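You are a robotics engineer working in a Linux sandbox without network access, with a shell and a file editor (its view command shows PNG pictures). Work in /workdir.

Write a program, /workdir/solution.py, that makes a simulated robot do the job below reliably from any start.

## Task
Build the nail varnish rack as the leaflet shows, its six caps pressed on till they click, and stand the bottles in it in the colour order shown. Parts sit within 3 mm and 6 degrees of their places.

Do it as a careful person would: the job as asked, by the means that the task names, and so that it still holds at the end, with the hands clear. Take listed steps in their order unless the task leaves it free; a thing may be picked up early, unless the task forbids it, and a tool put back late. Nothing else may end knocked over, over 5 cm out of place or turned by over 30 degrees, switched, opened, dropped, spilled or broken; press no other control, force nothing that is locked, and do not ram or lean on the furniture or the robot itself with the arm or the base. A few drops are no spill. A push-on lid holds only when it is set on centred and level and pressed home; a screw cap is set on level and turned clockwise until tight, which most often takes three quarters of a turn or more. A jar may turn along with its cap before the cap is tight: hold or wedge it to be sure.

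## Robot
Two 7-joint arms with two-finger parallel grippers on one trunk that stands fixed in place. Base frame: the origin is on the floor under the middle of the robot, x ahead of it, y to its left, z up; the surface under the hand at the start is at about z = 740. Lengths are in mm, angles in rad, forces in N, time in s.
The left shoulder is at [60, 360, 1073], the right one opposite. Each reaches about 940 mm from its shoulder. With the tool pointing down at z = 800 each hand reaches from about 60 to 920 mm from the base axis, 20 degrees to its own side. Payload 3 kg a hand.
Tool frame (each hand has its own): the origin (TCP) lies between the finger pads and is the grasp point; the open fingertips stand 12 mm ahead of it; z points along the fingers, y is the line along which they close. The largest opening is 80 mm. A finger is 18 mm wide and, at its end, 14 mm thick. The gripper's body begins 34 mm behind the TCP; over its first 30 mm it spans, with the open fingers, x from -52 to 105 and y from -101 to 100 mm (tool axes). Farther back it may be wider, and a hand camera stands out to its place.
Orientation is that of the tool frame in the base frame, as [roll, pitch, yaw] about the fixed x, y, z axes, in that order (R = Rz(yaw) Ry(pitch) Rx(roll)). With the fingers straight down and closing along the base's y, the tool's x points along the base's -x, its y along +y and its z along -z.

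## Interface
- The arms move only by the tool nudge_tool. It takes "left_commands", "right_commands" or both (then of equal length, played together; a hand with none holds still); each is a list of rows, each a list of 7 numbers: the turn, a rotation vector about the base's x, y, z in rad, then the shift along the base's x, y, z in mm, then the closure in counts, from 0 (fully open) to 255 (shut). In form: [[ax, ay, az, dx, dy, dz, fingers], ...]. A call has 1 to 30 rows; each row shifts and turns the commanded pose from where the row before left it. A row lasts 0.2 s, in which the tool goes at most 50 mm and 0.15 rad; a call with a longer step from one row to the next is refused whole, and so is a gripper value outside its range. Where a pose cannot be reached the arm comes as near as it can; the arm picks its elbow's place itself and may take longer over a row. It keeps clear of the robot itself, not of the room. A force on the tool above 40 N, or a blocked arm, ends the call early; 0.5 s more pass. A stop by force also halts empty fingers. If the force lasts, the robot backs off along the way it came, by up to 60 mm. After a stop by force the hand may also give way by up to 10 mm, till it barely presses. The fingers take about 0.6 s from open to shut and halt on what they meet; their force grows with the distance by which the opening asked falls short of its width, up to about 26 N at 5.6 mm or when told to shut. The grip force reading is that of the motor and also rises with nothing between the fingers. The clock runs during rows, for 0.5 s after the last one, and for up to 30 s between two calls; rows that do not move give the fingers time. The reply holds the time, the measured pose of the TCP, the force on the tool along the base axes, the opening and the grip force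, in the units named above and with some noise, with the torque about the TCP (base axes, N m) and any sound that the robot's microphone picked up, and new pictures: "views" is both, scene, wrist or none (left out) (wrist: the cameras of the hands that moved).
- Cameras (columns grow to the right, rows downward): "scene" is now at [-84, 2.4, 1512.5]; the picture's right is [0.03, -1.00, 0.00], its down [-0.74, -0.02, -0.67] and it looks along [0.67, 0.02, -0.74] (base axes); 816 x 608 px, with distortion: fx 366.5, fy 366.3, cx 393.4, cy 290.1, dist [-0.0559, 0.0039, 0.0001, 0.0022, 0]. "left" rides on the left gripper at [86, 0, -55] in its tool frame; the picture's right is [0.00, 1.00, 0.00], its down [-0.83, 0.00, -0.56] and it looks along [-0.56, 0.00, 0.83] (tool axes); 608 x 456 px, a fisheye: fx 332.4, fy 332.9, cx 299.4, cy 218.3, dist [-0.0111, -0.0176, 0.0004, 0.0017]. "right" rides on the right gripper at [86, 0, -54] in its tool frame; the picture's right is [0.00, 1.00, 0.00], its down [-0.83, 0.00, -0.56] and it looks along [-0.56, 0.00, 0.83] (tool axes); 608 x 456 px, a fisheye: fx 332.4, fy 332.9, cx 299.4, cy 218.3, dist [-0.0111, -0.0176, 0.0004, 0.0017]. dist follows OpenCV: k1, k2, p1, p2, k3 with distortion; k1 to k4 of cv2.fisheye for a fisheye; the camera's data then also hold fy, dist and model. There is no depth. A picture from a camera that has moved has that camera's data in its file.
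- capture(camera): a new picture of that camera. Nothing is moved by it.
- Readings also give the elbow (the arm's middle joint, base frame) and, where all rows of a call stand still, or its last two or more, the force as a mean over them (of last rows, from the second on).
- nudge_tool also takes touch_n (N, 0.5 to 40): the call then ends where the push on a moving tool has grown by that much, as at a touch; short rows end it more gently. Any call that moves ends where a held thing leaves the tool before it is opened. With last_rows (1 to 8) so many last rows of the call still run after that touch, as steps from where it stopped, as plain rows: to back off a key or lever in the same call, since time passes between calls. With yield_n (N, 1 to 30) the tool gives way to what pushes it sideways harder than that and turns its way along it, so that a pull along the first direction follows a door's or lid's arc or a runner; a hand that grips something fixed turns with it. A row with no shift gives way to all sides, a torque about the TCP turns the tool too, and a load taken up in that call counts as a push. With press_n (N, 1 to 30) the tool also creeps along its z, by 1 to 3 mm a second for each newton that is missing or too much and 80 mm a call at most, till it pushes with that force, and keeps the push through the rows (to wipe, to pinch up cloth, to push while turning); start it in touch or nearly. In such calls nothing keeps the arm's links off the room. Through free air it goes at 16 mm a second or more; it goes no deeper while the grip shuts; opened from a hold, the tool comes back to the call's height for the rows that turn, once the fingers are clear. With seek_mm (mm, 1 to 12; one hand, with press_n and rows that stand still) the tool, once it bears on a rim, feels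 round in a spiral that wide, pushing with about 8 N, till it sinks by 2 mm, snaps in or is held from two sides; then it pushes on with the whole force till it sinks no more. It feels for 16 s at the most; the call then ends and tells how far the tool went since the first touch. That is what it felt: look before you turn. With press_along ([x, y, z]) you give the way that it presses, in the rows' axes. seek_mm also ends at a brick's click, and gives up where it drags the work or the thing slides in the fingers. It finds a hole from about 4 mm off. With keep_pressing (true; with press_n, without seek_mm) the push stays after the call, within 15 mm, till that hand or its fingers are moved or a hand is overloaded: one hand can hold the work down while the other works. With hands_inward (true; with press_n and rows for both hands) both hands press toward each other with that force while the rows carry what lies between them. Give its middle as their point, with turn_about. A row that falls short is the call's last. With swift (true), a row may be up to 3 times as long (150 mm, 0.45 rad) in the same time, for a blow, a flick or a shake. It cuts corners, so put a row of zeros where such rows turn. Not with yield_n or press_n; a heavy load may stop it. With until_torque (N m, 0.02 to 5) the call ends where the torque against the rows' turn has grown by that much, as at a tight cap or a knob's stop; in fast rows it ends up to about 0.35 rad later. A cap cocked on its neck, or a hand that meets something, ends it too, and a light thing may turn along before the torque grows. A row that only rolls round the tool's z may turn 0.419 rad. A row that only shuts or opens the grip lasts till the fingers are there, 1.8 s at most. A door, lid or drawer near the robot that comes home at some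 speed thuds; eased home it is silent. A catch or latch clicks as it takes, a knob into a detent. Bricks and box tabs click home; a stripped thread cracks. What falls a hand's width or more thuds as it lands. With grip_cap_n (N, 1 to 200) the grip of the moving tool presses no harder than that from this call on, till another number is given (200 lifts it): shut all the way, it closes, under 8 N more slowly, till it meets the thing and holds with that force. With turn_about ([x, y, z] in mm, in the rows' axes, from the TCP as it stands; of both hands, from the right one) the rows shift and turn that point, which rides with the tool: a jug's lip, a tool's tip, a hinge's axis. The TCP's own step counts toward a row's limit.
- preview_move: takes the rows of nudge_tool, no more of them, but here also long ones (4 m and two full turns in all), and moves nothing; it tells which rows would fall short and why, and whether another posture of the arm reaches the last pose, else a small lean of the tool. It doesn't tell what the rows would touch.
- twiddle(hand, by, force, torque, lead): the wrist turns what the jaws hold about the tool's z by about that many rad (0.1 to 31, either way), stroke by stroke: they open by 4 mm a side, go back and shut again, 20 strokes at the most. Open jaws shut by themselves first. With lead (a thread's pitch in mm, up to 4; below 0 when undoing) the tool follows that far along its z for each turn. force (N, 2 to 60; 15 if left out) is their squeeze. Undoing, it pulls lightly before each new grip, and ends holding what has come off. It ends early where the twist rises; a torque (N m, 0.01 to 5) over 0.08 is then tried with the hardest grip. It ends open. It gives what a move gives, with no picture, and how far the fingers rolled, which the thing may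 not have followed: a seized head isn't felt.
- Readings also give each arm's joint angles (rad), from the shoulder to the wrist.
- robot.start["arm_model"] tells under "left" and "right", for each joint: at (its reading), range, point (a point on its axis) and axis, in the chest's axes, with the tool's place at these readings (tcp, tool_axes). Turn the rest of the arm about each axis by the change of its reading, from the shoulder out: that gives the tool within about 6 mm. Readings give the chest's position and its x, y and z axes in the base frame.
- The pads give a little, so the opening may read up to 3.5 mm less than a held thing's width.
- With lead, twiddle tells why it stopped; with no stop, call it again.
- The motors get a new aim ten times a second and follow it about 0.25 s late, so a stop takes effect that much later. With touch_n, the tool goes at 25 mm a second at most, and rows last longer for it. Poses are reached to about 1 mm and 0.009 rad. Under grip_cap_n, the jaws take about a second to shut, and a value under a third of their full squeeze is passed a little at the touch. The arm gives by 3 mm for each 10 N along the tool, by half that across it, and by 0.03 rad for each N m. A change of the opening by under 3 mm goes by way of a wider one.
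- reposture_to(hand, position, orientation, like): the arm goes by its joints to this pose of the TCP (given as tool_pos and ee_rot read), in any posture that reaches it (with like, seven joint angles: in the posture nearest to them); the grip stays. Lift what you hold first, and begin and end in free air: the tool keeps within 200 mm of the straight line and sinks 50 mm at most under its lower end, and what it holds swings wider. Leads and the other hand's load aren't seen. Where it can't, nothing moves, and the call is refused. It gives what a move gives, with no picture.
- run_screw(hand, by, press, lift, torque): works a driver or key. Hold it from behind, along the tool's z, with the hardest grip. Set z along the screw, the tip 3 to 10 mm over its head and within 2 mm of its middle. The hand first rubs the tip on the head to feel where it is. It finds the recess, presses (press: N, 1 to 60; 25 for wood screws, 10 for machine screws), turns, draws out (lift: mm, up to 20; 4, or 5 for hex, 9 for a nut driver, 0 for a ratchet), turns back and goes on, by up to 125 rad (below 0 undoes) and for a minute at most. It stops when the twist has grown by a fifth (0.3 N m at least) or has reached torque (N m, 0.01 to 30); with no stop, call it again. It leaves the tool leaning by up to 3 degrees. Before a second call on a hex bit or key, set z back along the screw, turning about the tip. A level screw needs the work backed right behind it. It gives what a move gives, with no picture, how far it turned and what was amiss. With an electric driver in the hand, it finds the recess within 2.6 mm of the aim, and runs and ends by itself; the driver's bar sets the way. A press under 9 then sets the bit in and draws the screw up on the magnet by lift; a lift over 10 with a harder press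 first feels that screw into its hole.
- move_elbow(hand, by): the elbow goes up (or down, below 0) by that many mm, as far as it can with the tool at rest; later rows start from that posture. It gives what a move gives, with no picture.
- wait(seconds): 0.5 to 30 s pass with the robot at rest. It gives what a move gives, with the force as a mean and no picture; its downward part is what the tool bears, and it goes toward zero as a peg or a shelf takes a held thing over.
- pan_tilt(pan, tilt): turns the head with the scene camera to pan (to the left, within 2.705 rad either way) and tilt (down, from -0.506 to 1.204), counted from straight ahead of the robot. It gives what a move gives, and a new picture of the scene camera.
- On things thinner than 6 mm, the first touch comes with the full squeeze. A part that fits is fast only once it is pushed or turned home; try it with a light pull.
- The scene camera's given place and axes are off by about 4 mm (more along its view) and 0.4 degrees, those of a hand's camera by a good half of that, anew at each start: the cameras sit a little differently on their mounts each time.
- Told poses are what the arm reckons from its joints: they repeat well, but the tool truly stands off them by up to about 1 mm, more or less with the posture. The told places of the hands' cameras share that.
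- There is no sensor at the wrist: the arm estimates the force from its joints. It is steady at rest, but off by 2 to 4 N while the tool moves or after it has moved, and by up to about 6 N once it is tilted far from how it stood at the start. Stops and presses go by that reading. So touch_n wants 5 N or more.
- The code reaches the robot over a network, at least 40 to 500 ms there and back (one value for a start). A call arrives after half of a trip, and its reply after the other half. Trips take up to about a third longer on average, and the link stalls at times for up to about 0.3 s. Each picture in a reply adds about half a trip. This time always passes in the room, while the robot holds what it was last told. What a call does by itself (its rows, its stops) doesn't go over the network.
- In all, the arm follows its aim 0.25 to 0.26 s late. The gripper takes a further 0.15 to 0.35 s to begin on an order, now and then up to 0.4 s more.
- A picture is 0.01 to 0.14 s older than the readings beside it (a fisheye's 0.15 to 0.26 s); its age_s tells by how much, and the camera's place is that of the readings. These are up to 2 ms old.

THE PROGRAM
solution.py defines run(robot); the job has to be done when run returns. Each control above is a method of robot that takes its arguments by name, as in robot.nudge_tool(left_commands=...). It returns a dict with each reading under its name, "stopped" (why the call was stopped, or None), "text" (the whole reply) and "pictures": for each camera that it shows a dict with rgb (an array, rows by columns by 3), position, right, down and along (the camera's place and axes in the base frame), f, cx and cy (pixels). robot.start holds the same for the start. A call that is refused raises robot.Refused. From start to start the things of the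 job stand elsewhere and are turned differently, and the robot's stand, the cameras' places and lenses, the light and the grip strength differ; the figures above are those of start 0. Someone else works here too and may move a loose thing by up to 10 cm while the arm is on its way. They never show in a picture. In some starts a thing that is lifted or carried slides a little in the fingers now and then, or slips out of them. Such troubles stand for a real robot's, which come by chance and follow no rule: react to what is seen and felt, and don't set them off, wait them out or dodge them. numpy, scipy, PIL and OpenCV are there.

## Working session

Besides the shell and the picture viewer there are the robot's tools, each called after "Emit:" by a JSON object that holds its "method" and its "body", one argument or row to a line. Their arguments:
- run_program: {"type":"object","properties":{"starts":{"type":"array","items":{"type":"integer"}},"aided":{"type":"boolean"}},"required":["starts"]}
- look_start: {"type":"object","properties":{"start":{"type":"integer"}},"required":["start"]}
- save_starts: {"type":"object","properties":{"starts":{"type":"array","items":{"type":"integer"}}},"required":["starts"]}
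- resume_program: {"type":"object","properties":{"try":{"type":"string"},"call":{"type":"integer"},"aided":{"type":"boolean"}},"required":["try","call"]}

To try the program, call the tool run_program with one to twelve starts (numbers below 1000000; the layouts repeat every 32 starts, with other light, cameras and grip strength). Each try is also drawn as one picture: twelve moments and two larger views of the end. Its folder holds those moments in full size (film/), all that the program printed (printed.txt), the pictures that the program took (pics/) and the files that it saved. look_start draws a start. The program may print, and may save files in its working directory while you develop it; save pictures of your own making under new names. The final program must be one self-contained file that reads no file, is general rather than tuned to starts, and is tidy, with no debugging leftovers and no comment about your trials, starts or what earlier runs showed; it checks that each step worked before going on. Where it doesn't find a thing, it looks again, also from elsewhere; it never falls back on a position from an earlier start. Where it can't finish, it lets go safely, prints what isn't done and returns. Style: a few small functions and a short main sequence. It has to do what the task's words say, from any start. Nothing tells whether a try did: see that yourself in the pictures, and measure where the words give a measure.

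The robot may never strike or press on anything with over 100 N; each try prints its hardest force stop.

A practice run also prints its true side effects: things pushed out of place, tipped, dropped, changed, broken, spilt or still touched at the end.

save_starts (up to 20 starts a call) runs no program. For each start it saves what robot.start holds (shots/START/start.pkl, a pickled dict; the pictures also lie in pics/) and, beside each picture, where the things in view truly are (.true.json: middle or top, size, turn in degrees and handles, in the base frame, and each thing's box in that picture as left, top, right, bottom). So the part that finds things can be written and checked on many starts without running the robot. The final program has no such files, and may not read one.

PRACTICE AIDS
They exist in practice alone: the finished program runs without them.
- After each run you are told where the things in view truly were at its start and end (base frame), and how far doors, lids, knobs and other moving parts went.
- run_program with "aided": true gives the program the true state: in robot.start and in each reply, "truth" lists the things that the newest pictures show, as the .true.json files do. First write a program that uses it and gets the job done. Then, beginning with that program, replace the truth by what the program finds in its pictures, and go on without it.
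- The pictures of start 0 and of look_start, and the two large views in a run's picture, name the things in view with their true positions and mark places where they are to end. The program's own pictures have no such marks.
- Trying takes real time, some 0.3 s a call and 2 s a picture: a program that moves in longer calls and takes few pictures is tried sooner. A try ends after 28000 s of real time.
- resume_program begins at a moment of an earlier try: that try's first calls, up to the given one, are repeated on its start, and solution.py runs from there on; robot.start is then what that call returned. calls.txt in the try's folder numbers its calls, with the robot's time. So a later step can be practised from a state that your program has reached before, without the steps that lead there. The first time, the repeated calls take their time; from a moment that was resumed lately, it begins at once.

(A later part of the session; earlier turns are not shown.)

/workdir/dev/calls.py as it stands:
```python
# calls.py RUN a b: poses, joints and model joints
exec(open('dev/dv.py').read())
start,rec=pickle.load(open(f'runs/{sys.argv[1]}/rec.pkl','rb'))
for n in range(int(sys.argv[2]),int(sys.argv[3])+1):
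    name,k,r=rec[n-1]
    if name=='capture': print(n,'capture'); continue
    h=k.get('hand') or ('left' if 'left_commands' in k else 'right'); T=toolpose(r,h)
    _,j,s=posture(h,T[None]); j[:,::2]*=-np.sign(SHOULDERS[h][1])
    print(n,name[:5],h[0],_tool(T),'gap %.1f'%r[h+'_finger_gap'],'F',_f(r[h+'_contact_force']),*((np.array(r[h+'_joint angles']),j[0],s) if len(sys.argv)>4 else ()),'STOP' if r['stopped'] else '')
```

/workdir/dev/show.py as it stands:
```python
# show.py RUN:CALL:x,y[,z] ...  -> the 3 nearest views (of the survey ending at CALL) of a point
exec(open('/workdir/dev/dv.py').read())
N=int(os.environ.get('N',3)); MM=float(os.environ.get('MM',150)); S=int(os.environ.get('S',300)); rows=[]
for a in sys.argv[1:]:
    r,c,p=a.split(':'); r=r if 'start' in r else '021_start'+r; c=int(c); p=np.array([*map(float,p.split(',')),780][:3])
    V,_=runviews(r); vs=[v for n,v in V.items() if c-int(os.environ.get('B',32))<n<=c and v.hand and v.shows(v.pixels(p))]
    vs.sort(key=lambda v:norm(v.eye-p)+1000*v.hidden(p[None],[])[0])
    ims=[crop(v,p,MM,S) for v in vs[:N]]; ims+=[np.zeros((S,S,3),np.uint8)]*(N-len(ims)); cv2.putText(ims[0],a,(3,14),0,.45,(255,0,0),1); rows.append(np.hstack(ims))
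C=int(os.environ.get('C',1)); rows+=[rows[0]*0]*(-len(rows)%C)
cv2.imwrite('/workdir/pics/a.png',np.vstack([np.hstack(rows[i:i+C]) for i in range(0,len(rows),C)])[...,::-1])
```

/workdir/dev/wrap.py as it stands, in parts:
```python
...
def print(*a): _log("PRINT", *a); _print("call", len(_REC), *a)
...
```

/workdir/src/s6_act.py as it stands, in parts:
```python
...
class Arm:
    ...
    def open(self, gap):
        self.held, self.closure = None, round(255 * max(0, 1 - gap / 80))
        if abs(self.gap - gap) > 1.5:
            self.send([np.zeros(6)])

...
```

View /workdir/pics/a.png

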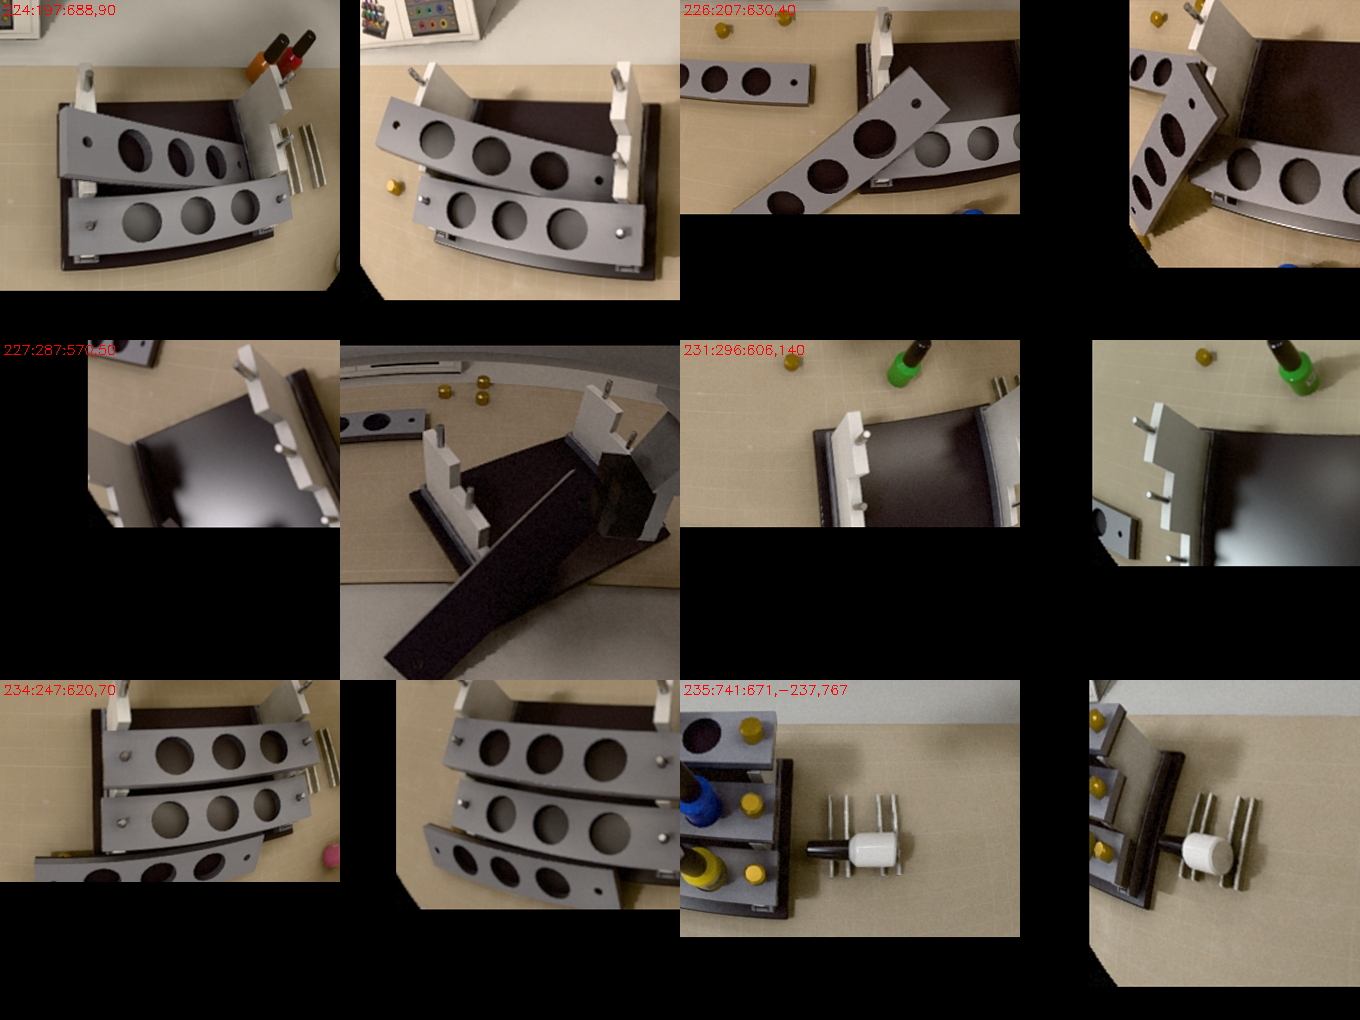

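```bash
cd /workdir && cat > dev/slips.py <<'E'
import glob,pickle,re,numpy as np
for r in sorted(glob.glob('runs/01[01456]_*')+glob.glob('runs/02*')):
    try: L=open(r+'/log.txt').read().split('\n'); 
    except: continue
    ns=[(int(l.split()[0]),l.split('the ')[1].split(' slipped')[0]) for l in L if 'slipped' in l and 'PRINT' in l]
    if not ns: continue
    st,rec=pickle.load(open(r+'/rec.pkl','rb'))
    for n,what in ns:
        name,k,rp=rec[n-1]; h=k.get('hand') or ('left' if 'left_commands' in k else 'right')
        p=np.array(rp[h+'_tool_pos'])
        # where it lay afterwards
        land=''
        for _,_,q in rec[n:n+30]:
            t=q.get('truth'); t=t['things'] if isinstance(t,dict) else t
            c=[x for x in t or [] if what.split()[-1] in x['name'] and (what.split()[0] in x['name']) and x['tilt']>3]
            if c: land=str([(x['centre'],x['tilt']) for x in c]); break
        print(r[5:].replace('_start',':'),what,'call',n,name[:5],'tool after',p.round(),'tilted:',land)
E
python3 dev/slips.py
```

```text
010:87 gold cap call 339 nudge tool after [551. 151. 774.] tilted: 
011:72 purple bottle call 412 nudge tool after [710. 106. 781.] tilted: [([707.0, 84.0, 760.0], 97)]
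011:72 pink bottle call 461 nudge tool after [594. -67. 920.] tilted: [([617.0, -7.0, 761.0], 90)]
015:106 shelf call 140 nudge tool after [521. 109. 776.] tilted: 
015:108 side call 44 repos tool after [712. 103. 873.] tilted: 
015:109 shelf call 162 repos tool after [617. 258. 880.] tilted: 
015:109 shelf call 224 nudge tool after [428. 396. 898.] tilted: 
015:113 shelf call 212 nudge tool after [502. 264. 880.] tilted: 
015:123 green bottle call 42 nudge tool after [859.  46. 852.] tilted: [([857.0, 43.0, 755.0], 90)]
015:149 white bottle call 721 nudge tool after [ 625. -234.  954.] tilted: [([629.0, -230.0, 761.0], 90)]
016:162 shelf call 243 nudge tool after [536. 274. 900.] tilted: [([507.0, -141.0, 751.0], 10)]
016:169 shelf call 218 nudge tool after [642. 126. 836.] tilted: 
016:169 shelf call 322 nudge tool after [720. 387. 778.] tilted: 
020:182 side call 135 repos tool after [725. 163. 877.] tilted: [([665.0, 217.0, 763.0], 87)]
020:208 shelf call 274 nudge tool after [688. 333. 853.] tilted: 
020:215 gold cap call 313 repos tool after [692.  20. 896.] tilted: 
021:226 shelf call 114 nudge tool after [537. 274. 872.] tilted: [([507.0, -141.0, 751.0], 10)]
021:229 side call 206 repos tool after [734.   6. 876.] tilted: [([404.0, 73.0, 745.0], 90)]
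021:229 gold cap call 624 repos tool after [549.  69. 875.] tilted: 
021:229 gold cap call 865 repos tool after [491.  67. 800.] tilted: 
021:229 teal bottle call 1181 nudge tool after [ 433. -250.  952.] tilted: [([453.0, -179.0, 755.0], 90)]
021:232 shelf call 195 nudge tool after [731. 193. 892.] tilted: 
021:233 gold cap call 210 repos tool after [488. 200. 810.] tilted: 
021:235 white bottle call 663 nudge tool after [ 516. -572.  946.] tilted: [([536.0, -511.0, 755.0], 90)]
```

```bash
cd /workdir && cat > dev/l.sh <<'E'
# l.sh RUN a b : compact log
echo "== $1"; r=$1; case $r in *start*) ;; *) r=$(ls -d runs/*_start$1 | tail -1 | xargs basename);; esac
awk -v a=$2 -v b=$3 '$1>=a && $1<=b' runs/$r/log.txt | grep -v " build \|update [0-9]\|> touch" | sed -E 's/; (red|orange|yellow|green|teal|blue|purple|pink|white'"${K:-|gold}"') [^;]*//g; s/ +/ /g; s/gold cap/cap/; s/share //; s/(-?[0-9]{2,})\.[0-9]/\1/g; s/\[[^]]*\] \[[^]]*\] at /@/; s/ fit / /; s/PRINT Trouble//; s/transfer //' | cut -c1-${W:-190}
E
bash dev/l.sh 224 160 500 | grep -v "find_rack"; bash dev/l.sh 231 260 620 | grep -v find_rack
```

```text
== 224
166 DROP shelf [689 94 899] tilt -0 yaw -90
167 : TEST drop shelf.
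197 update rack 4 missing [('shelf', '')]: base 690,76,757 0.63; shelf 518,330,752 T5 0.76
240 update rack 4 missing [('shelf', '')]: base 689,75,758 0.63; shelf 517,331,753 T5 0.53
240 shelf left SEAT cost 4.9 w44 [491 290 759] tilt 3 yaw 58 -> [689 123 824] tilt 0 yaw -90
245 examine shelf 1 0.53 @[517 330 746] T7 ERR [0.6 1.0 1.4] T5 yaw -0.6
245 examine shelf 1 0.53 @[517 330 747] T7 ERR [0.6 1.0 1.4] T5 yaw -0.7
245 examine shelf 1 0.72 @[517 330 746] T7 ERR [0.7 0.9 1.4] T5 yaw -0.7
256 check_hold shelf 1 0.76 @[686 76 842] T5 ERR [0.1 0.2 0.3] T6 yaw +0.0
256 aim base 4 0.42 @[687 75 746] T0 ERR [-0.2 0.6 0.1] T0 yaw -0.3
259 check_hold shelf 1 0.75 @[685 76 845] T3 ERR [0.1 -0.4 0.5] T3 yaw -0.3
259 aim base 4 0.36 @[688 74 746] T0 ERR [0.6 -0.9 0.2] T0 yaw +0.1
262 lower short 11 off [0.2 -0.2] F [-0.2 -2.1 3.2] gap 43
263 check_hold shelf 1 0.72 @[686 75 841] T5 ERR [0.2 -0.4 0.3] T5 yaw +0.4
263 aim base 4 0.39 @[688 76 746] T0 ERR [0.3 1.1 0.2] T0 yaw +0.1
266 check_hold shelf 1 0.76 @[685 77 843] T4 ERR [0.4 0.1 0.2] T4 yaw -0.0
266 aim base 4 0.35 @[688 77 746] T0 ERR [0.4 2.0 0.3] T0 yaw -0.0
266 : the shelf can't be set down as it is held.
301 update rack 4 missing [('shelf', '')]: base 689,76,757 0.35; shelf 720,380,753 0.82
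345 update rack 4 missing [('shelf', '')]: base 689,76,758 0.35; shelf 719,381,755 0.51
345 shelf left SEAT cost 4.8 w44 [766 380 763] tilt 1 yaw 0 -> [689 29 825] tilt 0 yaw -90
351 examine shelf 1 0.44 @[719 379 747] T6 ERR [-0.0 0.2 1.4] T0 yaw +0.1
351 examine shelf 1 0.44 @[718 379 747] T7 ERR [-0.0 0.2 1.5] T0 yaw +0.1
351 examine shelf 1 0.59 @[718 379 746] T7 ERR [-0.1 0.2 1.4] T0 yaw +0.1
351 shelf left SEAT cost 5.6 w16 [694 381 764] tilt -7 yaw 90 -> [689 101 828] tilt -0 yaw -0
354 examine shelf 1 0.51 @[719 380 746] T0 ERR [0.4 0.9 1.3] T0 yaw -0.2
354 examine shelf 1 0.52 @[719 380 746] T0 ERR [0.6 0.9 1.3] T0 yaw -0.2
354 examine shelf 1 0.85 @[719 380 746] T0 ERR [0.9 0.9 1.3] T0 yaw -0.1
354 shelf left SEAT cost 4.8 w44 [767 380 761] tilt 0 yaw -0 -> [689 29 825] tilt 0 yaw -90
357 examine shelf 1 0.56 @[718 380 746] T0 ERR [-0.1 0.6 1.4] T0 yaw -0.0
357 examine shelf 1 0.56 @[718 380 746] T0 ERR [-0.1 0.6 1.4] T0 yaw -0.0
357 examine shelf 1 0.69 @[718 380 746] T0 ERR [-0.2 0.3 1.3] T0 yaw +0.1
367 check_hold shelf 1 0.78 @[686 77 849] T1 ERR [0.2 0.1 0.2] T2 yaw -0.2
367 aim base 4 0.63 @[688 76 746] T1 ERR [0.5 1.2 0.4] T0 yaw -0.2
369 lower short 1.0 off [-0.1 -0.4] F [-1.5 -1.2 3.9] gap 43
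372 lower short 15 off [-0.4 -0.9] F [-0.5 -1.5 -2.2] gap 43
373 check_hold shelf 1 0.80 @[688 76 834] T9 ERR [0.7 0.3 0.0] T10 yaw +0.1
373 aim base 4 0.74 @[688 76 746] T1 ERR [0.2 1.1 0.2] T0 yaw -0.4
376 check_hold shelf 1 0.81 @[685 77 848] T2 ERR [0.2 0.4 0.4] T2 yaw -0.4
376 aim base 4 0.66 @[686 76 745] T1 ERR [-1.2 0.6 -0.5] T0 yaw +0.3
378 lower short 2.1 off [0.6 -0.5] F [-1.8 -0.5 1.3] gap 43
380 lower short 18 off [0.7 -0.7] F [-1.3 -1.3 -1.0] gap 43
381 check_hold shelf 1 0.79 @[688 77 835] T9 ERR [0.1 -0.1 -0.1] T9 yaw -0.5
381 aim base 4 0.64 @[686 77 745] T1 ERR [-1.1 1.1 -0.2] T0 yaw +0.4
384 check_hold shelf 1 0.78 @[684 78 848] T2 ERR [-0.0 0.0 -0.0] T3 yaw -0.5
384 aim base 4 0.68 @[686 77 745] T1 ERR [-1.1 1.1 -0.2] T0 yaw +0.4
387 lower short 8.0 off [1.0 -0.0] F [-2.2 0.2 2.5] gap 43
388 check_hold shelf 1 0.81 @[685 76 845] T3 ERR [0.2 0.1 0.5] T4 yaw -0.4
388 aim base 4 0.53 @[686 76 745] T1 ERR [-1.1 0.6 -0.1] T0 yaw +0.3
388 : the shelf can't be set down as it is held.
424 update rack 4 missing [('shelf', '')]: base 689,76,757 0.53; shelf 720,380,753 0.75
468 update rack 4 missing [('shelf', '')]: base 689,77,758 0.53; shelf 719,381,755 T2 0.58
468 shelf left SEAT cost 5.4 w44 [722 381 764] tilt -20 yaw -1 -> [689 74 826] tilt -20 yaw -90
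474 examine shelf 1 0.55 @[719 379 747] T5 ERR [0.1 0.3 1.5] T0 yaw -0.3
474 examine shelf 1 0.55 @[719 379 747] T5 ERR [0.1 0.3 1.4] T0 yaw -0.3
474 examine shelf 1 0.65 @[719 379 746] T5 ERR [0.6 0.1 1.3] T0 yaw -0.4
474 shelf left SEAT cost 5.6 w16 [695 381 764] tilt -5 yaw 90 -> [689 101 828] tilt 0 yaw -0
478 examine shelf 1 0.48 @[718 380 747] T1 ERR [-0.1 0.7 1.8] T0 yaw -0.4
478 examine shelf 1 0.48 @[718 380 747] T1 ERR [-0.1 0.7 1.8] T0 yaw -0.4
478 examine shelf 1 0.68 @[718 380 747] T1 ERR [-0.7 0.8 1.5] T0 yaw -0.5
489 check_hold shelf 1 0.69 @[686 78 845] T3 ERR [0.7 0.8 -0.1] T3 yaw -0.3
489 aim base 4 0.39 @[688 77 745] T0 ERR [0.9 1.3 -0.2] T0 yaw -0.3
491 lower short 9.8 off [0.1 0.5] F [-1.7 -2.3 1.6] gap 15
492 check_hold shelf 1 0.20 @[690 174 848] T3 ERR [2.6 82 45] T21 yaw -1.2
492 : the shelf has shifted in the fingers.
== 231
266 DROP shelf [606 153 897] tilt 1 yaw -74
267 : TEST drop shelf.
296 update rack 3 missing [('shelf', ''), ('cap', 'gold')]: base 612,54,757 0.63; shelf 405,265,747 0.71; shelf 557,335,752 0.64
339 update rack 3 missing [('shelf', ''), ('cap', 'gold')]: base 613,54,757 0.63; shelf 405,265,747 0.80; shelf 556,336,752 0.81
339 shelf left SEAT cost 5.1 w44 [407 266 755] tilt -20 yaw 40 -> [566 48 797] tilt -20 yaw -87
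344 examine shelf 1 0.72 @[405 265 740] T0 ERR [0.0 -0.0 0.7] T0 yaw +0.2
344 examine shelf 1 0.75 @[405 265 740] T0 ERR [0.1 0.2 0.6] T0 yaw +0.3
347 : the fingers met something on the way to the shelf.
375 update rack 3 missing [('shelf', ''), ('cap', 'gold')]: base 613,54,757 0.63; shelf 405,265,746 0.73; shelf 556,336,752 0.70
418 update rack 3 missing [('shelf', ''), ('cap', 'gold')]: base 612,54,757 0.63; shelf 405,265,746 0.80; shelf 556,336,753 0.82
418 shelf left SEAT cost 4.9 w44 [556 382 760] tilt -10 yaw -90 -> [563 98 796] tilt -10 yaw -87
423 examine shelf 1 0.78 @[556 335 746] T0 ERR [0.3 -0.3 0.6] T0 yaw +0.1
423 examine shelf 1 0.82 @[556 335 746] T0 ERR [0.1 -0.3 0.6] T0 yaw +0.1
434 check_hold shelf 1 0.70 @[562 51 819] T0 ERR [0.8 -0.1 0.7] T0 yaw -0.2
434 aim base 3 0.64 @[612 54 746] T0 ERR [0.5 0.5 0.1] T0 yaw -0.2
437 lower short 0.3 off [-0.5 -0.1] F [0.3 -0.8 1.0] gap 43
439 lower short 0.1 off [0.5 -0.6] F [2.0 -2.8 3.2] gap 43
442 check_seat shelf 4 0.64 @[567 51 782] T0 ERR [0.0 -0.1 0.5] T0 yaw -0.2
442 check_seat shelf 1 0.80 @[567 51 781] T0 ERR [0.1 -0.6 0.2] T0 yaw -0.3
442 shelf left SEAT cost 4.6 w44 [406 265 756] tilt 10 yaw -140 -> [612 55 826] tilt 10 yaw -87
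447 examine shelf 1 0.69 @[404 265 740] T0 ERR [-0.2 0.0 0.8] T0 yaw +0.3
447 examine shelf 1 0.78 @[404 265 740] T0 ERR [-0.3 0.2 0.8] T0 yaw +0.2
450 : the fingers met something on the way to the shelf.
479 update rack 4 missing [('shelf', ''), ('cap', 'gold')]: base 612,54,757 0.64; shelf 405,265,746 0.76
522 update rack 4 missing [('shelf', ''), ('cap', 'gold')]: base 612,54,756 0.64; shelf 405,265,747 0.80
522 shelf left SEAT cost 4.7 w44 [441 295 754] tilt 0 yaw 40 -> [614 6.3 823] tilt -0 yaw -87
527 examine shelf 1 0.71 @[404 265 740] T0 ERR [-0.2 -0.0 0.9] T0 yaw +0.3
527 examine shelf 1 0.65 @[405 265 740] T0 ERR [0.1 0.3 0.9] T0 yaw +0.3
537 check_hold shelf 1 0.77 @[609 53 847] T0 ERR [0.7 -0.0 0.8] T0 yaw -0.4
537 aim base 4 0.73 @[612 53 745] T0 ERR [0.7 -0.6 -0.2] T0 yaw -0.4
539 lower short 0.3 off [-0.2 0.1] F [1.1 0.1 2.2] gap 43
542 lower short 1.1 off [0.2 -0.5] F [1.3 1.4 2.3] gap 43
545 check_seat shelf 5 0.73 @[613 53 809] T0 ERR [0.2 0.2 0.3] T0 yaw -0.5
545 check_seat shelf 1 0.87 @[613 53 810] T0 ERR [0.2 0.2 0.6] T0 yaw -0.4
545 : no shelf is in sight.
574 update rack 5 missing [('shelf', ''), ('cap', 'gold')]: base 613,54,757 0.73
618 update rack 5 missing [('shelf', ''), ('cap', 'gold')]: base 613,54,757 0.73
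618 : no shelf is in sight.
```

```bash
cd /workdir && N=2 C=2 S=340 B=45 python3 dev/show.py 231:339:418,162,755 225:212:700,-110,770 226:836:606,100 227:804:640,-70,770 227:804:680,330,770 230:183:690,0,770; bash dev/l.sh 227 55 130 | grep -v "examine\|find_rack"; cat src/s1_shapes.py
```

```text
== 227
73 check_hold cap 1 0.61 @[544 -311 767] T1 
76 lower short 0.5 off [-0.9 -0.0] F [-0.5 0.0 3.1] gap 15
79 push right [432 -77 754] tilt 0 yaw 29 -> [510 -33 760] tilt 0 yaw 29
85 > stopped in row 24 (right hand): the force on the tool passed its limit at 40 N (the readings are from after the stop); the commanded pose is now the m
85 : the base is stuck.
115 update rack 1 missing []: base 571,-1,757 0.00; shelf 719,234,752 0.77; shelf 385,269,746 0.76; shelf 543,259,752 0.80; side 688,-224,798 0.67; side 688,-178,798 0.65
115 push left [473 -33 760] tilt 0 yaw 29 -> [516 -8.5 760] tilt 0 yaw 29
123 > stopped in row 15 (left hand): the force on the tool passed its limit at 40 N (the readings are from after the stop); the commanded pose is now the me
123 : the base is stuck.
"""Builds the nail varnish rack and stands the bottles in it in the leaflet's colour order.

Lengths are in mm and angles in rad. A pose is a 4 x 4 matrix in the robot's base frame. A thing's own
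frame lies in the middle of its foot, with x from the rack's front to its back, y to the left and z up.
"""
import collections
import contextlib
import copy
import functools
import itertools
from dataclasses import dataclass, field

import cv2
import numpy as np
from numpy.linalg import inv, norm
from scipy.spatial.transform import Rotation

DEG = np.pi / 180
UP = np.array([0.0, 0.0, 1.0])
TABLE_Z = 740.0
AHEAD = (650, 0)  # where the robot begins to look
HANDS = ("left", "right")

# The leaflet: rows from the lowest shelf up, each from left to right.
ROWS = (("red", "orange", "yellow"), ("green", "teal", "blue"), ("purple", "pink", "white"))
HUES = {"red": 358, "orange": 26, "gold": 43, "yellow": 50, "green": 112, "teal": 181, "blue": 226,
        "purple": 277, "pink": 330}
STEPS = ((-46, 26), (0, 54), (46, 82))  # a side's steps: middle and height
SLOTS = (88, -88)
WELLS = (48, 0, -48)
PLATE, SLOT_TOP, PIN, SHELF_TOP, WELL_FLOOR, MAT_TOP = 10, 22, 22, 13, 4, 6


# ---------------------------------------------------------------- poses

def shift(x=0.0, y=0.0, z=0.0):
    pose = np.eye(4)
    pose[:3, 3] = x, y, z
    return pose


def turn(x=0.0, y=0.0, z=0.0):
    pose = np.eye(4)
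    pose[:3, :3] = cv2.Rodrigues(np.array([x, y, z], float))[0]
    return pose


DOWN = turn(y=np.pi)  # the tool with its fingers down and its camera toward the robot


def carry(pose, points):
    return points @ pose[:3, :3].T + pose[:3, 3]


def heading(pose):
    return np.arctan2(pose[1, 0], pose[0, 0])


def rotation_between(a, b):
    return Rotation.from_matrix(b[:3, :3] @ a[:3, :3].T).as_rotvec()


def apart(a, b):
    """The distance and the angle in degrees between two poses."""
    return np.array([norm((b - a)[:3, 3]), norm(rotation_between(a, b)) / DEG])


def unit(vectors):
    return vectors / (norm(vectors, axis=-1, keepdims=True) + 1e-12)


def wrap(angle, middle=0.0):
    return (angle - middle + np.pi) % (2 * np.pi) - np.pi + middle


# ---------------------------------------------------------------- shapes

class Shape:
    """Boxes (x, y, half x, half y, foot, top), turned parts (x, y, [(z, radius), ...]) and the rims of
    holes (x, y, z, radius). `step` is the spacing of the points on its edges."""

    def __init__(self, boxes=(), turned=(), rims=(), step=4.0):
        self.boxes = [np.array([[x - a, y - b, foot], [x + a, y + b, top]], float) for x, y, a, b, foot, top in boxes]
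        self.turned = [(np.array([x, y, 0.0]), np.array(profile, float)) for x, y, profile in turned]
        self.step = step
        self.hulls = [np.array(list(itertools.product(*box.T))) for box in self.boxes]
        for axis, profile in self.turned:
            rings = [self.arc(axis, (z, r, 0), (z, r, 2 * np.pi))[:, :3] for z, r in profile]
            self.hulls += [np.vstack(pair) for pair in zip(rings, rings[1:])]
        self.corners = np.vstack(self.hulls)
        self.low, self.high = self.corners.min(0), self.corners.max(0)
        self.middle = (self.low + self.high) / 2
        self.radius = norm(self.corners - self.middle, axis=1).max()
        circles = [self.arc(np.array([x, y, 0.0]), (z, r, 0), (z, r, 2 * np.pi)) for x, y, z, r in rims]
        self.edges = np.vstack([np.zeros((0, 6)), *circles, *self.box_edges()])

    def spaced(self, a, b, length):
        count = max(1, round(length / self.step))
        return a + np.outer((np.arange(count) + 0.5) / count, np.subtract(b, a))

    def arc(self, axis, a, b):
        """Points and tangents on a turned surface between two places (z, radius, angle)."""
        dz, dr, da = np.subtract(b, a)
        z, r, angle = self.spaced(a, b, norm([dz, dr, da * a[1]])).T
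        c, s = np.cos(angle), np.sin(angle)
        return np.c_[axis + np.c_[r * c, r * s, z], unit(np.c_[dr * c - da * r * s, dr * s + da * r * c, dz + 0 * z])]

    def box_edges(self):
        """Points and tangents on the outer edges of the united boxes."""
        for corners in self.hulls[:len(self.boxes)]:
            for a, b in itertools.combinations(corners, 2):
                if np.count_nonzero(a != b) == 1:
                    points = self.spaced(a, b, norm(b - a))
                    around = np.array(list(itertools.product((-0.1, 0.1), repeat=3)))
                    points = points[self.holds(points[:, None] + around).sum(1) == 2]
                    yield np.c_[points, np.tile(unit(b - a), (len(points), 1))]

    def holds(self, points, margin=0.0):
        inside = np.zeros(points.shape[:-1], bool)
        for low, high in self.boxes:
            inside |= ((points > low - margin) & (points < high + margin)).all(-1)
        for axis, profile in self.turned:
            z = points[..., 2]
            near = norm((points - axis)[..., :2], axis=-1) < np.interp(z, *profile.T) + margin
            inside |= near & (z > profile[0, 0] - margin) & (z < profile[-1, 0] + margin)
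        return inside

    def crossed(self, points, eye):
        """Which of the lines from points to `eye` pass through the shape."""
        lines, crossed = eye - points + 1e-9, np.zeros(len(points), bool)
        for index, hull in enumerate(self.hulls):
            inset = 0.15 * (index < len(self.boxes))
            ends = (np.array([hull.min(0) + inset, hull.max(0) - inset])[:, None] - points) / lines
            enters, leaves = ends.min(0).max(1).clip(0), ends.max(0).min(1).clip(None, 1)
            hit = np.flatnonzero(enters < leaves)
            if not inset and len(hit):
                hit = hit[self.holds(points[hit] + np.linspace(enters[hit], leaves[hit], 12)[..., None] * lines[hit], -0.3).any(0)]
            crossed[hit] = True
        return crossed

    def outline(self, eye):
        """The edges, and the silhouette of the turned parts as seen from `eye`."""
        parts = [self.edges]
        for axis, profile in self.turned:
            x, y, z = eye - axis
            dz, dr = np.diff(profile, axis=0).T
            grazing = np.arccos(np.clip((profile[:-1, 1] + dr / dz * (z - profile[:-1, 0])) / (np.hypot(x, y) + 1e-9), -1, 1))
            angles = np.r_[np.pi * (z < profile[0, 0]), grazing, np.pi * (z > profile[-1, 0])]
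            path = np.c_[np.repeat(profile, 2, axis=0), np.repeat(angles, 2)[1:-1]]
            for a, b in zip(path, path[1:]):
                if abs(a[2] - b[2]) > 0.1 or (a[0] != b[0] and 0 < a[2] < np.pi):
                    for side in (1, -1):
                        parts.append(self.arc(axis, *(np.array([a, b]) * (1, 1, side) + (0, 0, np.arctan2(y, x)))))
        return np.vstack(parts)


def slot_walls(y):
    return [(0, y + dy, 73, 1.6, 5, SLOT_TOP) for dy in (-7.5, 7.5)] + [(x, y, 1.5, 9.05, 5, SLOT_TOP) for x in (-71.5, 71.5)]


SHAPES = {
    "mat": Shape([(0, 0, 150, 389.5, 0, MAT_TOP)], step=12),
    "leaflet": Shape([(0.2, 0, 0.2, 210, 0, 296), (-0.2, -132.5, 0.2, 46.5, 10, 78)], step=8),
    "base": Shape([(0, 0, 80, 108, 0, PLATE - 1), *slot_walls(SLOTS[0]), *slot_walls(SLOTS[1])], step=5),
    "side": Shape([(x, 0, 23, 4.9, 0, z) for x, z in STEPS],
                  [(x, 0, [(z, 3), (z + PIN - 1.5, 3), (z + PIN, 2)]) for x, z in STEPS], step=3),
    "shelf": Shape([(0, 0, 22, 103, 0, SHELF_TOP)], step=3.5,
                   rims=[(0, y, SHELF_TOP, 16.1) for y in WELLS] + [(0, y, SHELF_TOP, 3.75) for y in SLOTS]),
    "cap": Shape(turned=[(0, 0, [(0, 8), (11.6, 8), (14, 6)])], step=1,
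                 rims=[(0, 0, 0, 3.75), (0, 0, 0, 8), (0, 0, 11.6, 8), (0, 0, 14, 6)]),
    "bottle": Shape(turned=[(0, 0, [(0, 13.7), (1.5, 14.9), (32.5, 14.9), (39, 9.6), (73.5, 8.5), (75.6, 7.5)])],
                    rims=[(0, 0, 39, 9.6)], step=2.5),
}


@functools.cache
def hand_shape(gap):
    """The fingers and the palm, in the tool frame."""
    fingers = [(0, side * (gap / 2 + thick / 2), wide, thick / 2, foot, top) for side in (1, -1)
               for wide, thick, foot, top in ((9, 14, -8, 12.2), (10, 20, -16, -8), (10.5, 26.5, -34, -16))]
    return Shape(fingers + [(0, 0, 24, 102, -50, -34), (0, 0, 31, 102, -100, -50)], step=50)


@dataclass(eq=False)
class Thing:
    kind: str
    colour: str = ""
    pose: np.ndarray = None
    shape: Shape = None
    seat: np.ndarray = None  # its pose on the base, once it is a part of the rack
    views: list = field(default_factory=list)  # the last pictures that show it where it is

    def __post_init__(self):
        self.shape = self.shape or SHAPES[self.kind]

    def __str__(self):
        return f"{self.colour} {self.kind}".strip()

    def at(self, pose):
        return Thing(self.kind, self.colour, pose, self.shape)

    @property
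    def middle(self):
        return carry(self.pose, self.shape.middle)

    @property
    def points(self):
        return carry(self.pose, np.r_[self.shape.corners, self.shape.edges[:, :3]])

    def holds(self, points, margin=0.0):
        return self.shape.holds(carry(inv(self.pose), points), margin)


# Each part with its pose on the base, in the leaflet's order.
LEAFLET = ([Thing("side", "", shift(0, y, PLATE)) for y in SLOTS]
           + [Thing("shelf", "", shift(x, 0, PLATE + z)) for x, z in STEPS]
           + [Thing("cap", "gold", shift(x, y, PLATE + z + SHELF_TOP)) for x, z in STEPS for y in SLOTS]
           + [Thing("bottle", colour, shift(x, y, PLATE + z + WELL_FLOOR))
              for (x, z), row in zip(STEPS, ROWS) for y, colour in zip(WELLS, row)])
```

View /workdir/pics/a.png

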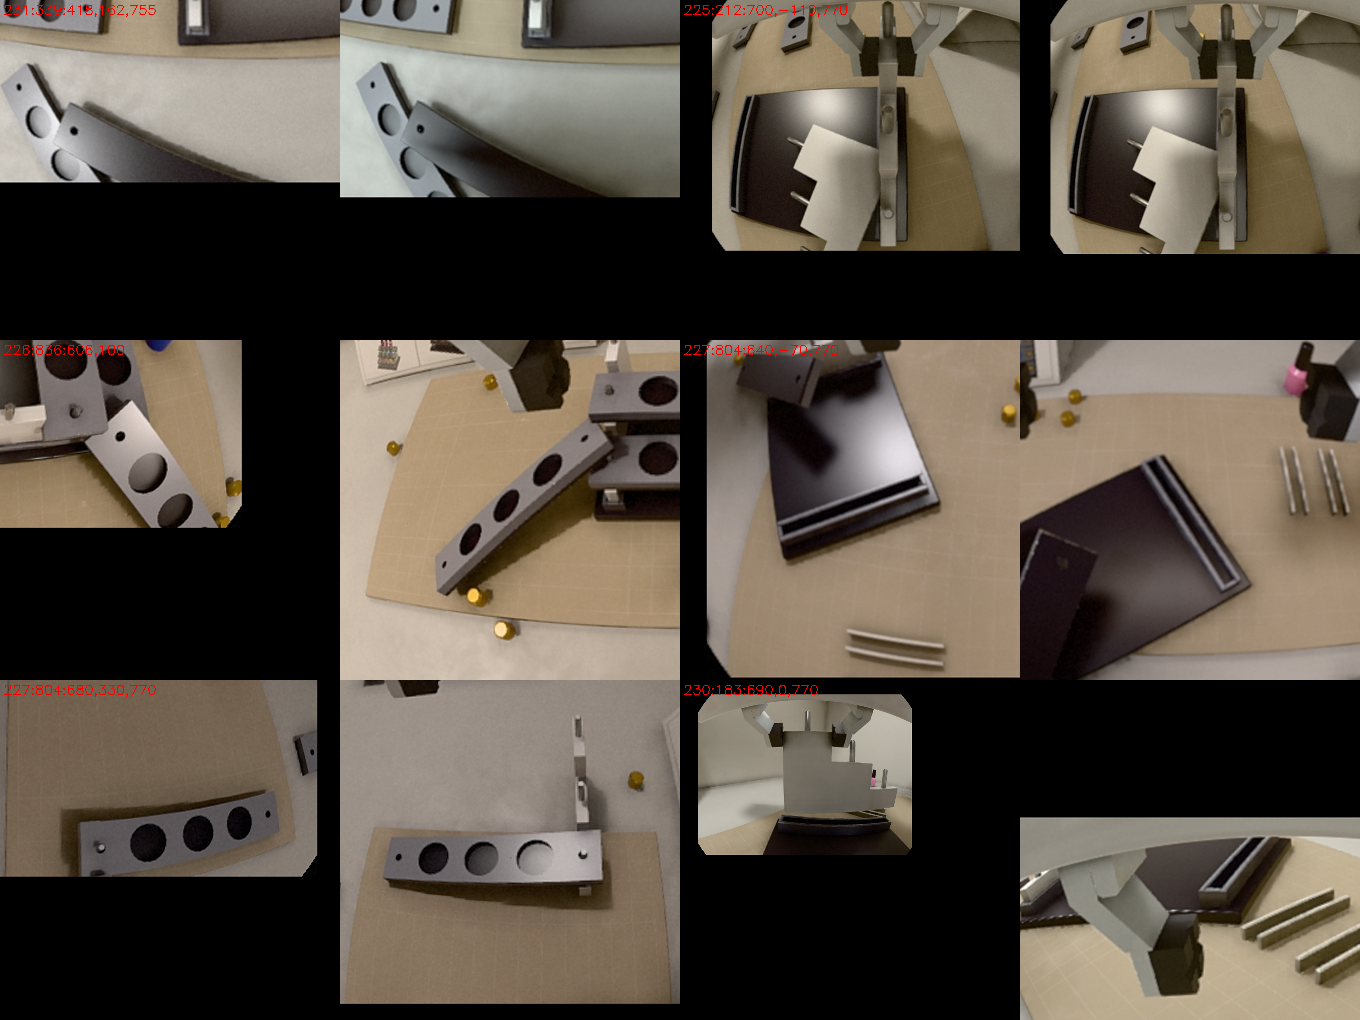

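```bash
cd /workdir && cat dev/resurvey.py; python3 dev/calls.py 021_start227 83 86;  python3 dev/calls.py 021_start227 121 124; for s in 225 229 230 231; do bash dev/l.sh $s 60 330 | grep "update rack\|DROP\| : " | cut -c1-200 | head -7; done
```

```text
# resurvey.py RUN:CALL ... replays Table.update at these calls
exec(open('dev/dv.py').read())
for a in sys.argv[1:][int(os.environ.get("O",0))::int(os.environ.get("S",1))]:
    run,n=a.split(':'); n=int(n); V,R=runviews(run)
    k=[int(l.split()[2]) for l in open(f'runs/{run}/log.txt') if l.startswith(f'{n} update')][0]
    views=[v for m,v in V.items() if m<=n and v.hand][-k:]
    try: t=loadtable(run,n); t.rails=[0,0]
    except ValueError: t=Table()
    if os.environ.get('DROP'): t.loose=[x for x in t.loose if x.kind!=os.environ['DROP']]
    T=[q for r in R[max(0,n-45):n+1] for q in (lambda x:x['things'] if isinstance(x,dict) else x)(r.get('truth') or [])]
    t0=time.time(); t.update(views)
    print(a,'%.0fs'%(time.time()-t0),'missing',list(t.missing().elements()),' '.join('%s %.2f %s;'%(x.colour or x.kind,x.share,compare(x,T)) for x in t.loose if '!!' in compare(x,T) or x.share<.5 or x.kind==os.environ.get('DROP')))
83 nudge r [430.9 -77.6 794.3] tilt -0 yaw 29 gap 79.6 F [0.3 0.5 0.3] 
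84 nudge r [432.6 -77.3 753.9] tilt 0 yaw 30 gap 79.6 F [0.8 0.9 0.7] 
85 nudge r [493.7 -43.0 760.6] tilt -0 yaw 29 gap 79.6 F [-0.3 0.1 0.9] STOP
86 nudge r [493.5 -43.1 760.5] tilt -0 yaw 29 gap 79.6 F [0.2 0.5 0.7] 
121 nudge l [474.0 -32.8 800.9] tilt -0 yaw 29 gap 79.6 F [0.0 0.1 -0.5] 
122 nudge l [472.5 -32.4 759.9] tilt -0 yaw 29 gap 79.6 F [0.6 -0.3 1.0] 
123 nudge l [506.0 -15.3 761.4] tilt -0 yaw 29 gap 79.8 F [-0.7 -1.5 -0.2] STOP
124 nudge l [506.0 -15.3 761.4] tilt -0 yaw 29 gap 79.6 F [-0.2 -1.3 -0.8] 
64 DROP side [735 -129 876] tilt -3 yaw 48
65 : TEST drop side.
95 update rack 2 missing []: base 649,-85,757 0.64; shelf 640,185,753 0.75; shelf 426,-34,745 0.73; shelf 513,267,752 T8 0.76; side 564,-65,808 0.72
212 : the side won't go in.
249 update rack 1 missing []: base 648,-85,755 0.45; shelf 639,185,753 0.71; shelf 426,-34,745 0.67; shelf 513,267,751 T9 0.76; side 699,-381,797 0.64; side 651,-138,762 T98 0.55
292 update rack 1 missing [('side', '')]: base 649,-86,757 0.45; shelf 639,186,752 0.64; shelf 512,268,753 T9 0.73; shelf 426,-34,748 0.62; side 698,-381,797 0.56
315 : no side is in sight.
115 : the rack isn't where it was.
120 DROP side [457 143 883] tilt -10 yaw -71
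121 : TEST drop side.
149 update rack 1 missing []: base 716,46,758 0.10; shelf 638,334,753 0.68; side 686,-123,798 0.69; shelf 723,321,753 0.59; shelf 516,53,754 T5 0.56; side 403,72,745 T90 0.50
192 update rack 1 missing []: base 717,46,757 0.10; side 687,-123,797 0.68; shelf 722,322,752 0.64; shelf 638,335,752 0.58; shelf 516,54,755 T7 0.51; side 403,72,745 T90 0.48
206 : the side slipped out of the fingers.
236 update rack 1 missing []: base 715,46,758 0.10; shelf 723,321,752 0.82; shelf 639,334,752 0.83; shelf 516,54,754 T5 0.65; side 403,72,745 T90 0.54; side 689,4,808 0.64
95 DROP side [732 -70 877] tilt -2 yaw 18
96 : TEST drop side.
127 update rack 2 missing []: base 664,28,757 0.70; shelf 720,285,753 0.83; shelf 557,285,753 0.75; shelf 394,142,747 0.75; side 720,-134,764 T82 0.63
183 : the fingers met something on the way to the shelf.
213 update rack 3 missing []: base 663,28,757 0.46; shelf 720,285,753 0.77; shelf 557,285,753 0.79; shelf 431,183,746 0.77
226 DROP shelf [598 105 876] tilt 0 yaw -68
227 : TEST drop shelf.
98 DROP side [654 107 875] tilt -16 yaw -177
99 : TEST drop side.
129 update rack 1 missing [('side', '')]: base 611,54,756 0.00; shelf 702,373,752 0.72; shelf 405,265,747 0.77; shelf 556,335,752 0.64; side 687,-124,797 0.63
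171 update rack 1 missing []: base 611,54,757 0.00; shelf 702,373,753 0.86; shelf 405,265,747 0.82; shelf 556,336,752 0.83; side 687,-124,798 0.60; side 608,105,807 0.63
266 DROP shelf [606 153 897] tilt 1 yaw -74
267 : TEST drop shelf.
296 update rack 3 missing [('shelf', ''), ('cap', 'gold')]: base 612,54,757 0.63; shelf 405,265,747 0.71; shelf 557,335,752 0.64
```

```bash
cd /workdir && bash dev/l.sh 225 28 125 | grep -v "examine\|check_hold" | cut -c1-150;  bash dev/l.sh 225 212 320 | grep -v "examine\|check_hold" | cut -c1-150; N=3 C=1 S=300 python3 dev/show.py 225:95:660,-90,770
```

```text
== 225
28 find_mat mat 1 0.54 @[668 -79 740] T0 
28 find_rack base 1 0.56 @[648 -85 746] T0 ERR [0.5 -0.3 0.0] T0 yaw -0.7
28 update rack 1 missing []: base 648,-85,758 0.00; shelf 639,185,753 0.80; shelf 426,-34,746 0.71; shelf 513,267,753 T8 0.77; side 689,-228,797 0.62;
28 side right SEAT cost 3.8 w10 [721 -274 825] tilt -0 yaw 0 -> [571 -32 837] tilt 0 yaw 76
42 aim base 1 0.64 @[647 -85 746] T1 ERR [-0.1 -0.7 0.1] T0 yaw -0.3
44 lower short -0.3 off [-0.2 0.2] F [0.8 -0.8 0.5] gap 9.6
48 lower short -1.2 off [-0.0 1.0] F [1.2 1.9 -0.8] gap 9.6
51 check_seat side 2 0.57 @[562 -65 757] T1 ERR [0.0 -0.4 1.5] T0 yaw -0.2
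51 check_seat side 1 0.78 @[563 -64 755] T0 ERR [0.2 0.5 -0.7] T0 yaw -0.5
51 side right SEAT cost 3.0 w10 [722 -228 824] tilt 0 yaw 0 -> [742 -73 835] tilt 0 yaw 77
64 DROP side [735 -129 876] tilt -3 yaw 48
65 : TEST drop side.
95 find_rack base 2 0.52 @[649 -85 745] T0 ERR [1.1 -0.5 -0.3] T0 yaw -0.4
95 update rack 2 missing []: base 649,-85,757 0.64; shelf 640,185,753 0.75; shelf 426,-34,745 0.73; shelf 513,267,752 T8 0.76; side 564,-65,808 0.72
95 side right aside cost 6.0 w10 [571 -33 835] tilt 0 yaw 77 -> [731 -380 826] tilt 0 yaw 0
114 lower short -0.0 off [0.4 -0.3] F [-1.2 0.2 -1.1] gap 9.6
117 side right SEAT cost 5.6 w10 [731 -380 825] tilt -10 yaw -0 -> [742 -73 835] tilt -10 yaw 77
== 225
212 lower short 14 off [-0.4 0.6] F [-1.1 -2.5 -0.2] gap 9.6
212 : the side won't go in.
249 find_rack base 2 0.43 @[649 -85 744] T0 ERR [1.3 -0.6 -1.3] T0 yaw -0.5
249 update rack 1 missing []: base 648,-85,755 0.45; shelf 639,185,753 0.71; shelf 426,-34,745 0.67; shelf 513,267,751 T9 0.76; side 699,-381,797 0.64
292 find_rack base 1 0.53 @[648 -85 745] T0 ERR [0.9 -0.6 -0.6] T0 yaw -0.4
292 update rack 1 missing [('side', '')]: base 649,-86,757 0.45; shelf 639,186,752 0.64; shelf 512,268,753 T9 0.73; shelf 426,-34,748 0.62; side 698,-
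292 side right SEAT cost 3.0 w10 [731 -381 824] tilt 0 yaw -0 -> [570 -32 835] tilt -0 yaw 77
306 aim base 1 0.60 @[648 -85 745] T0 ERR [0.2 -0.5 -0.5] T0 yaw -0.4
308 lower short 0.4 off [0.0 1.0] F [-0.9 0.5 0.1] gap 9.6
312 lower short -0.1 off [0.4 1.1] F [-1.0 0.2 -0.3] gap 9.6
315 check_seat side 2 0.64 @[563 -63 755] T0 ERR [-0.1 0.3 -1.0] T0 yaw -0.7
315 check_seat side 1 0.78 @[563 -63 754] T0 ERR [0.1 0.6 -1.1] T0 yaw -0.7
315 : no side is in sight.
```

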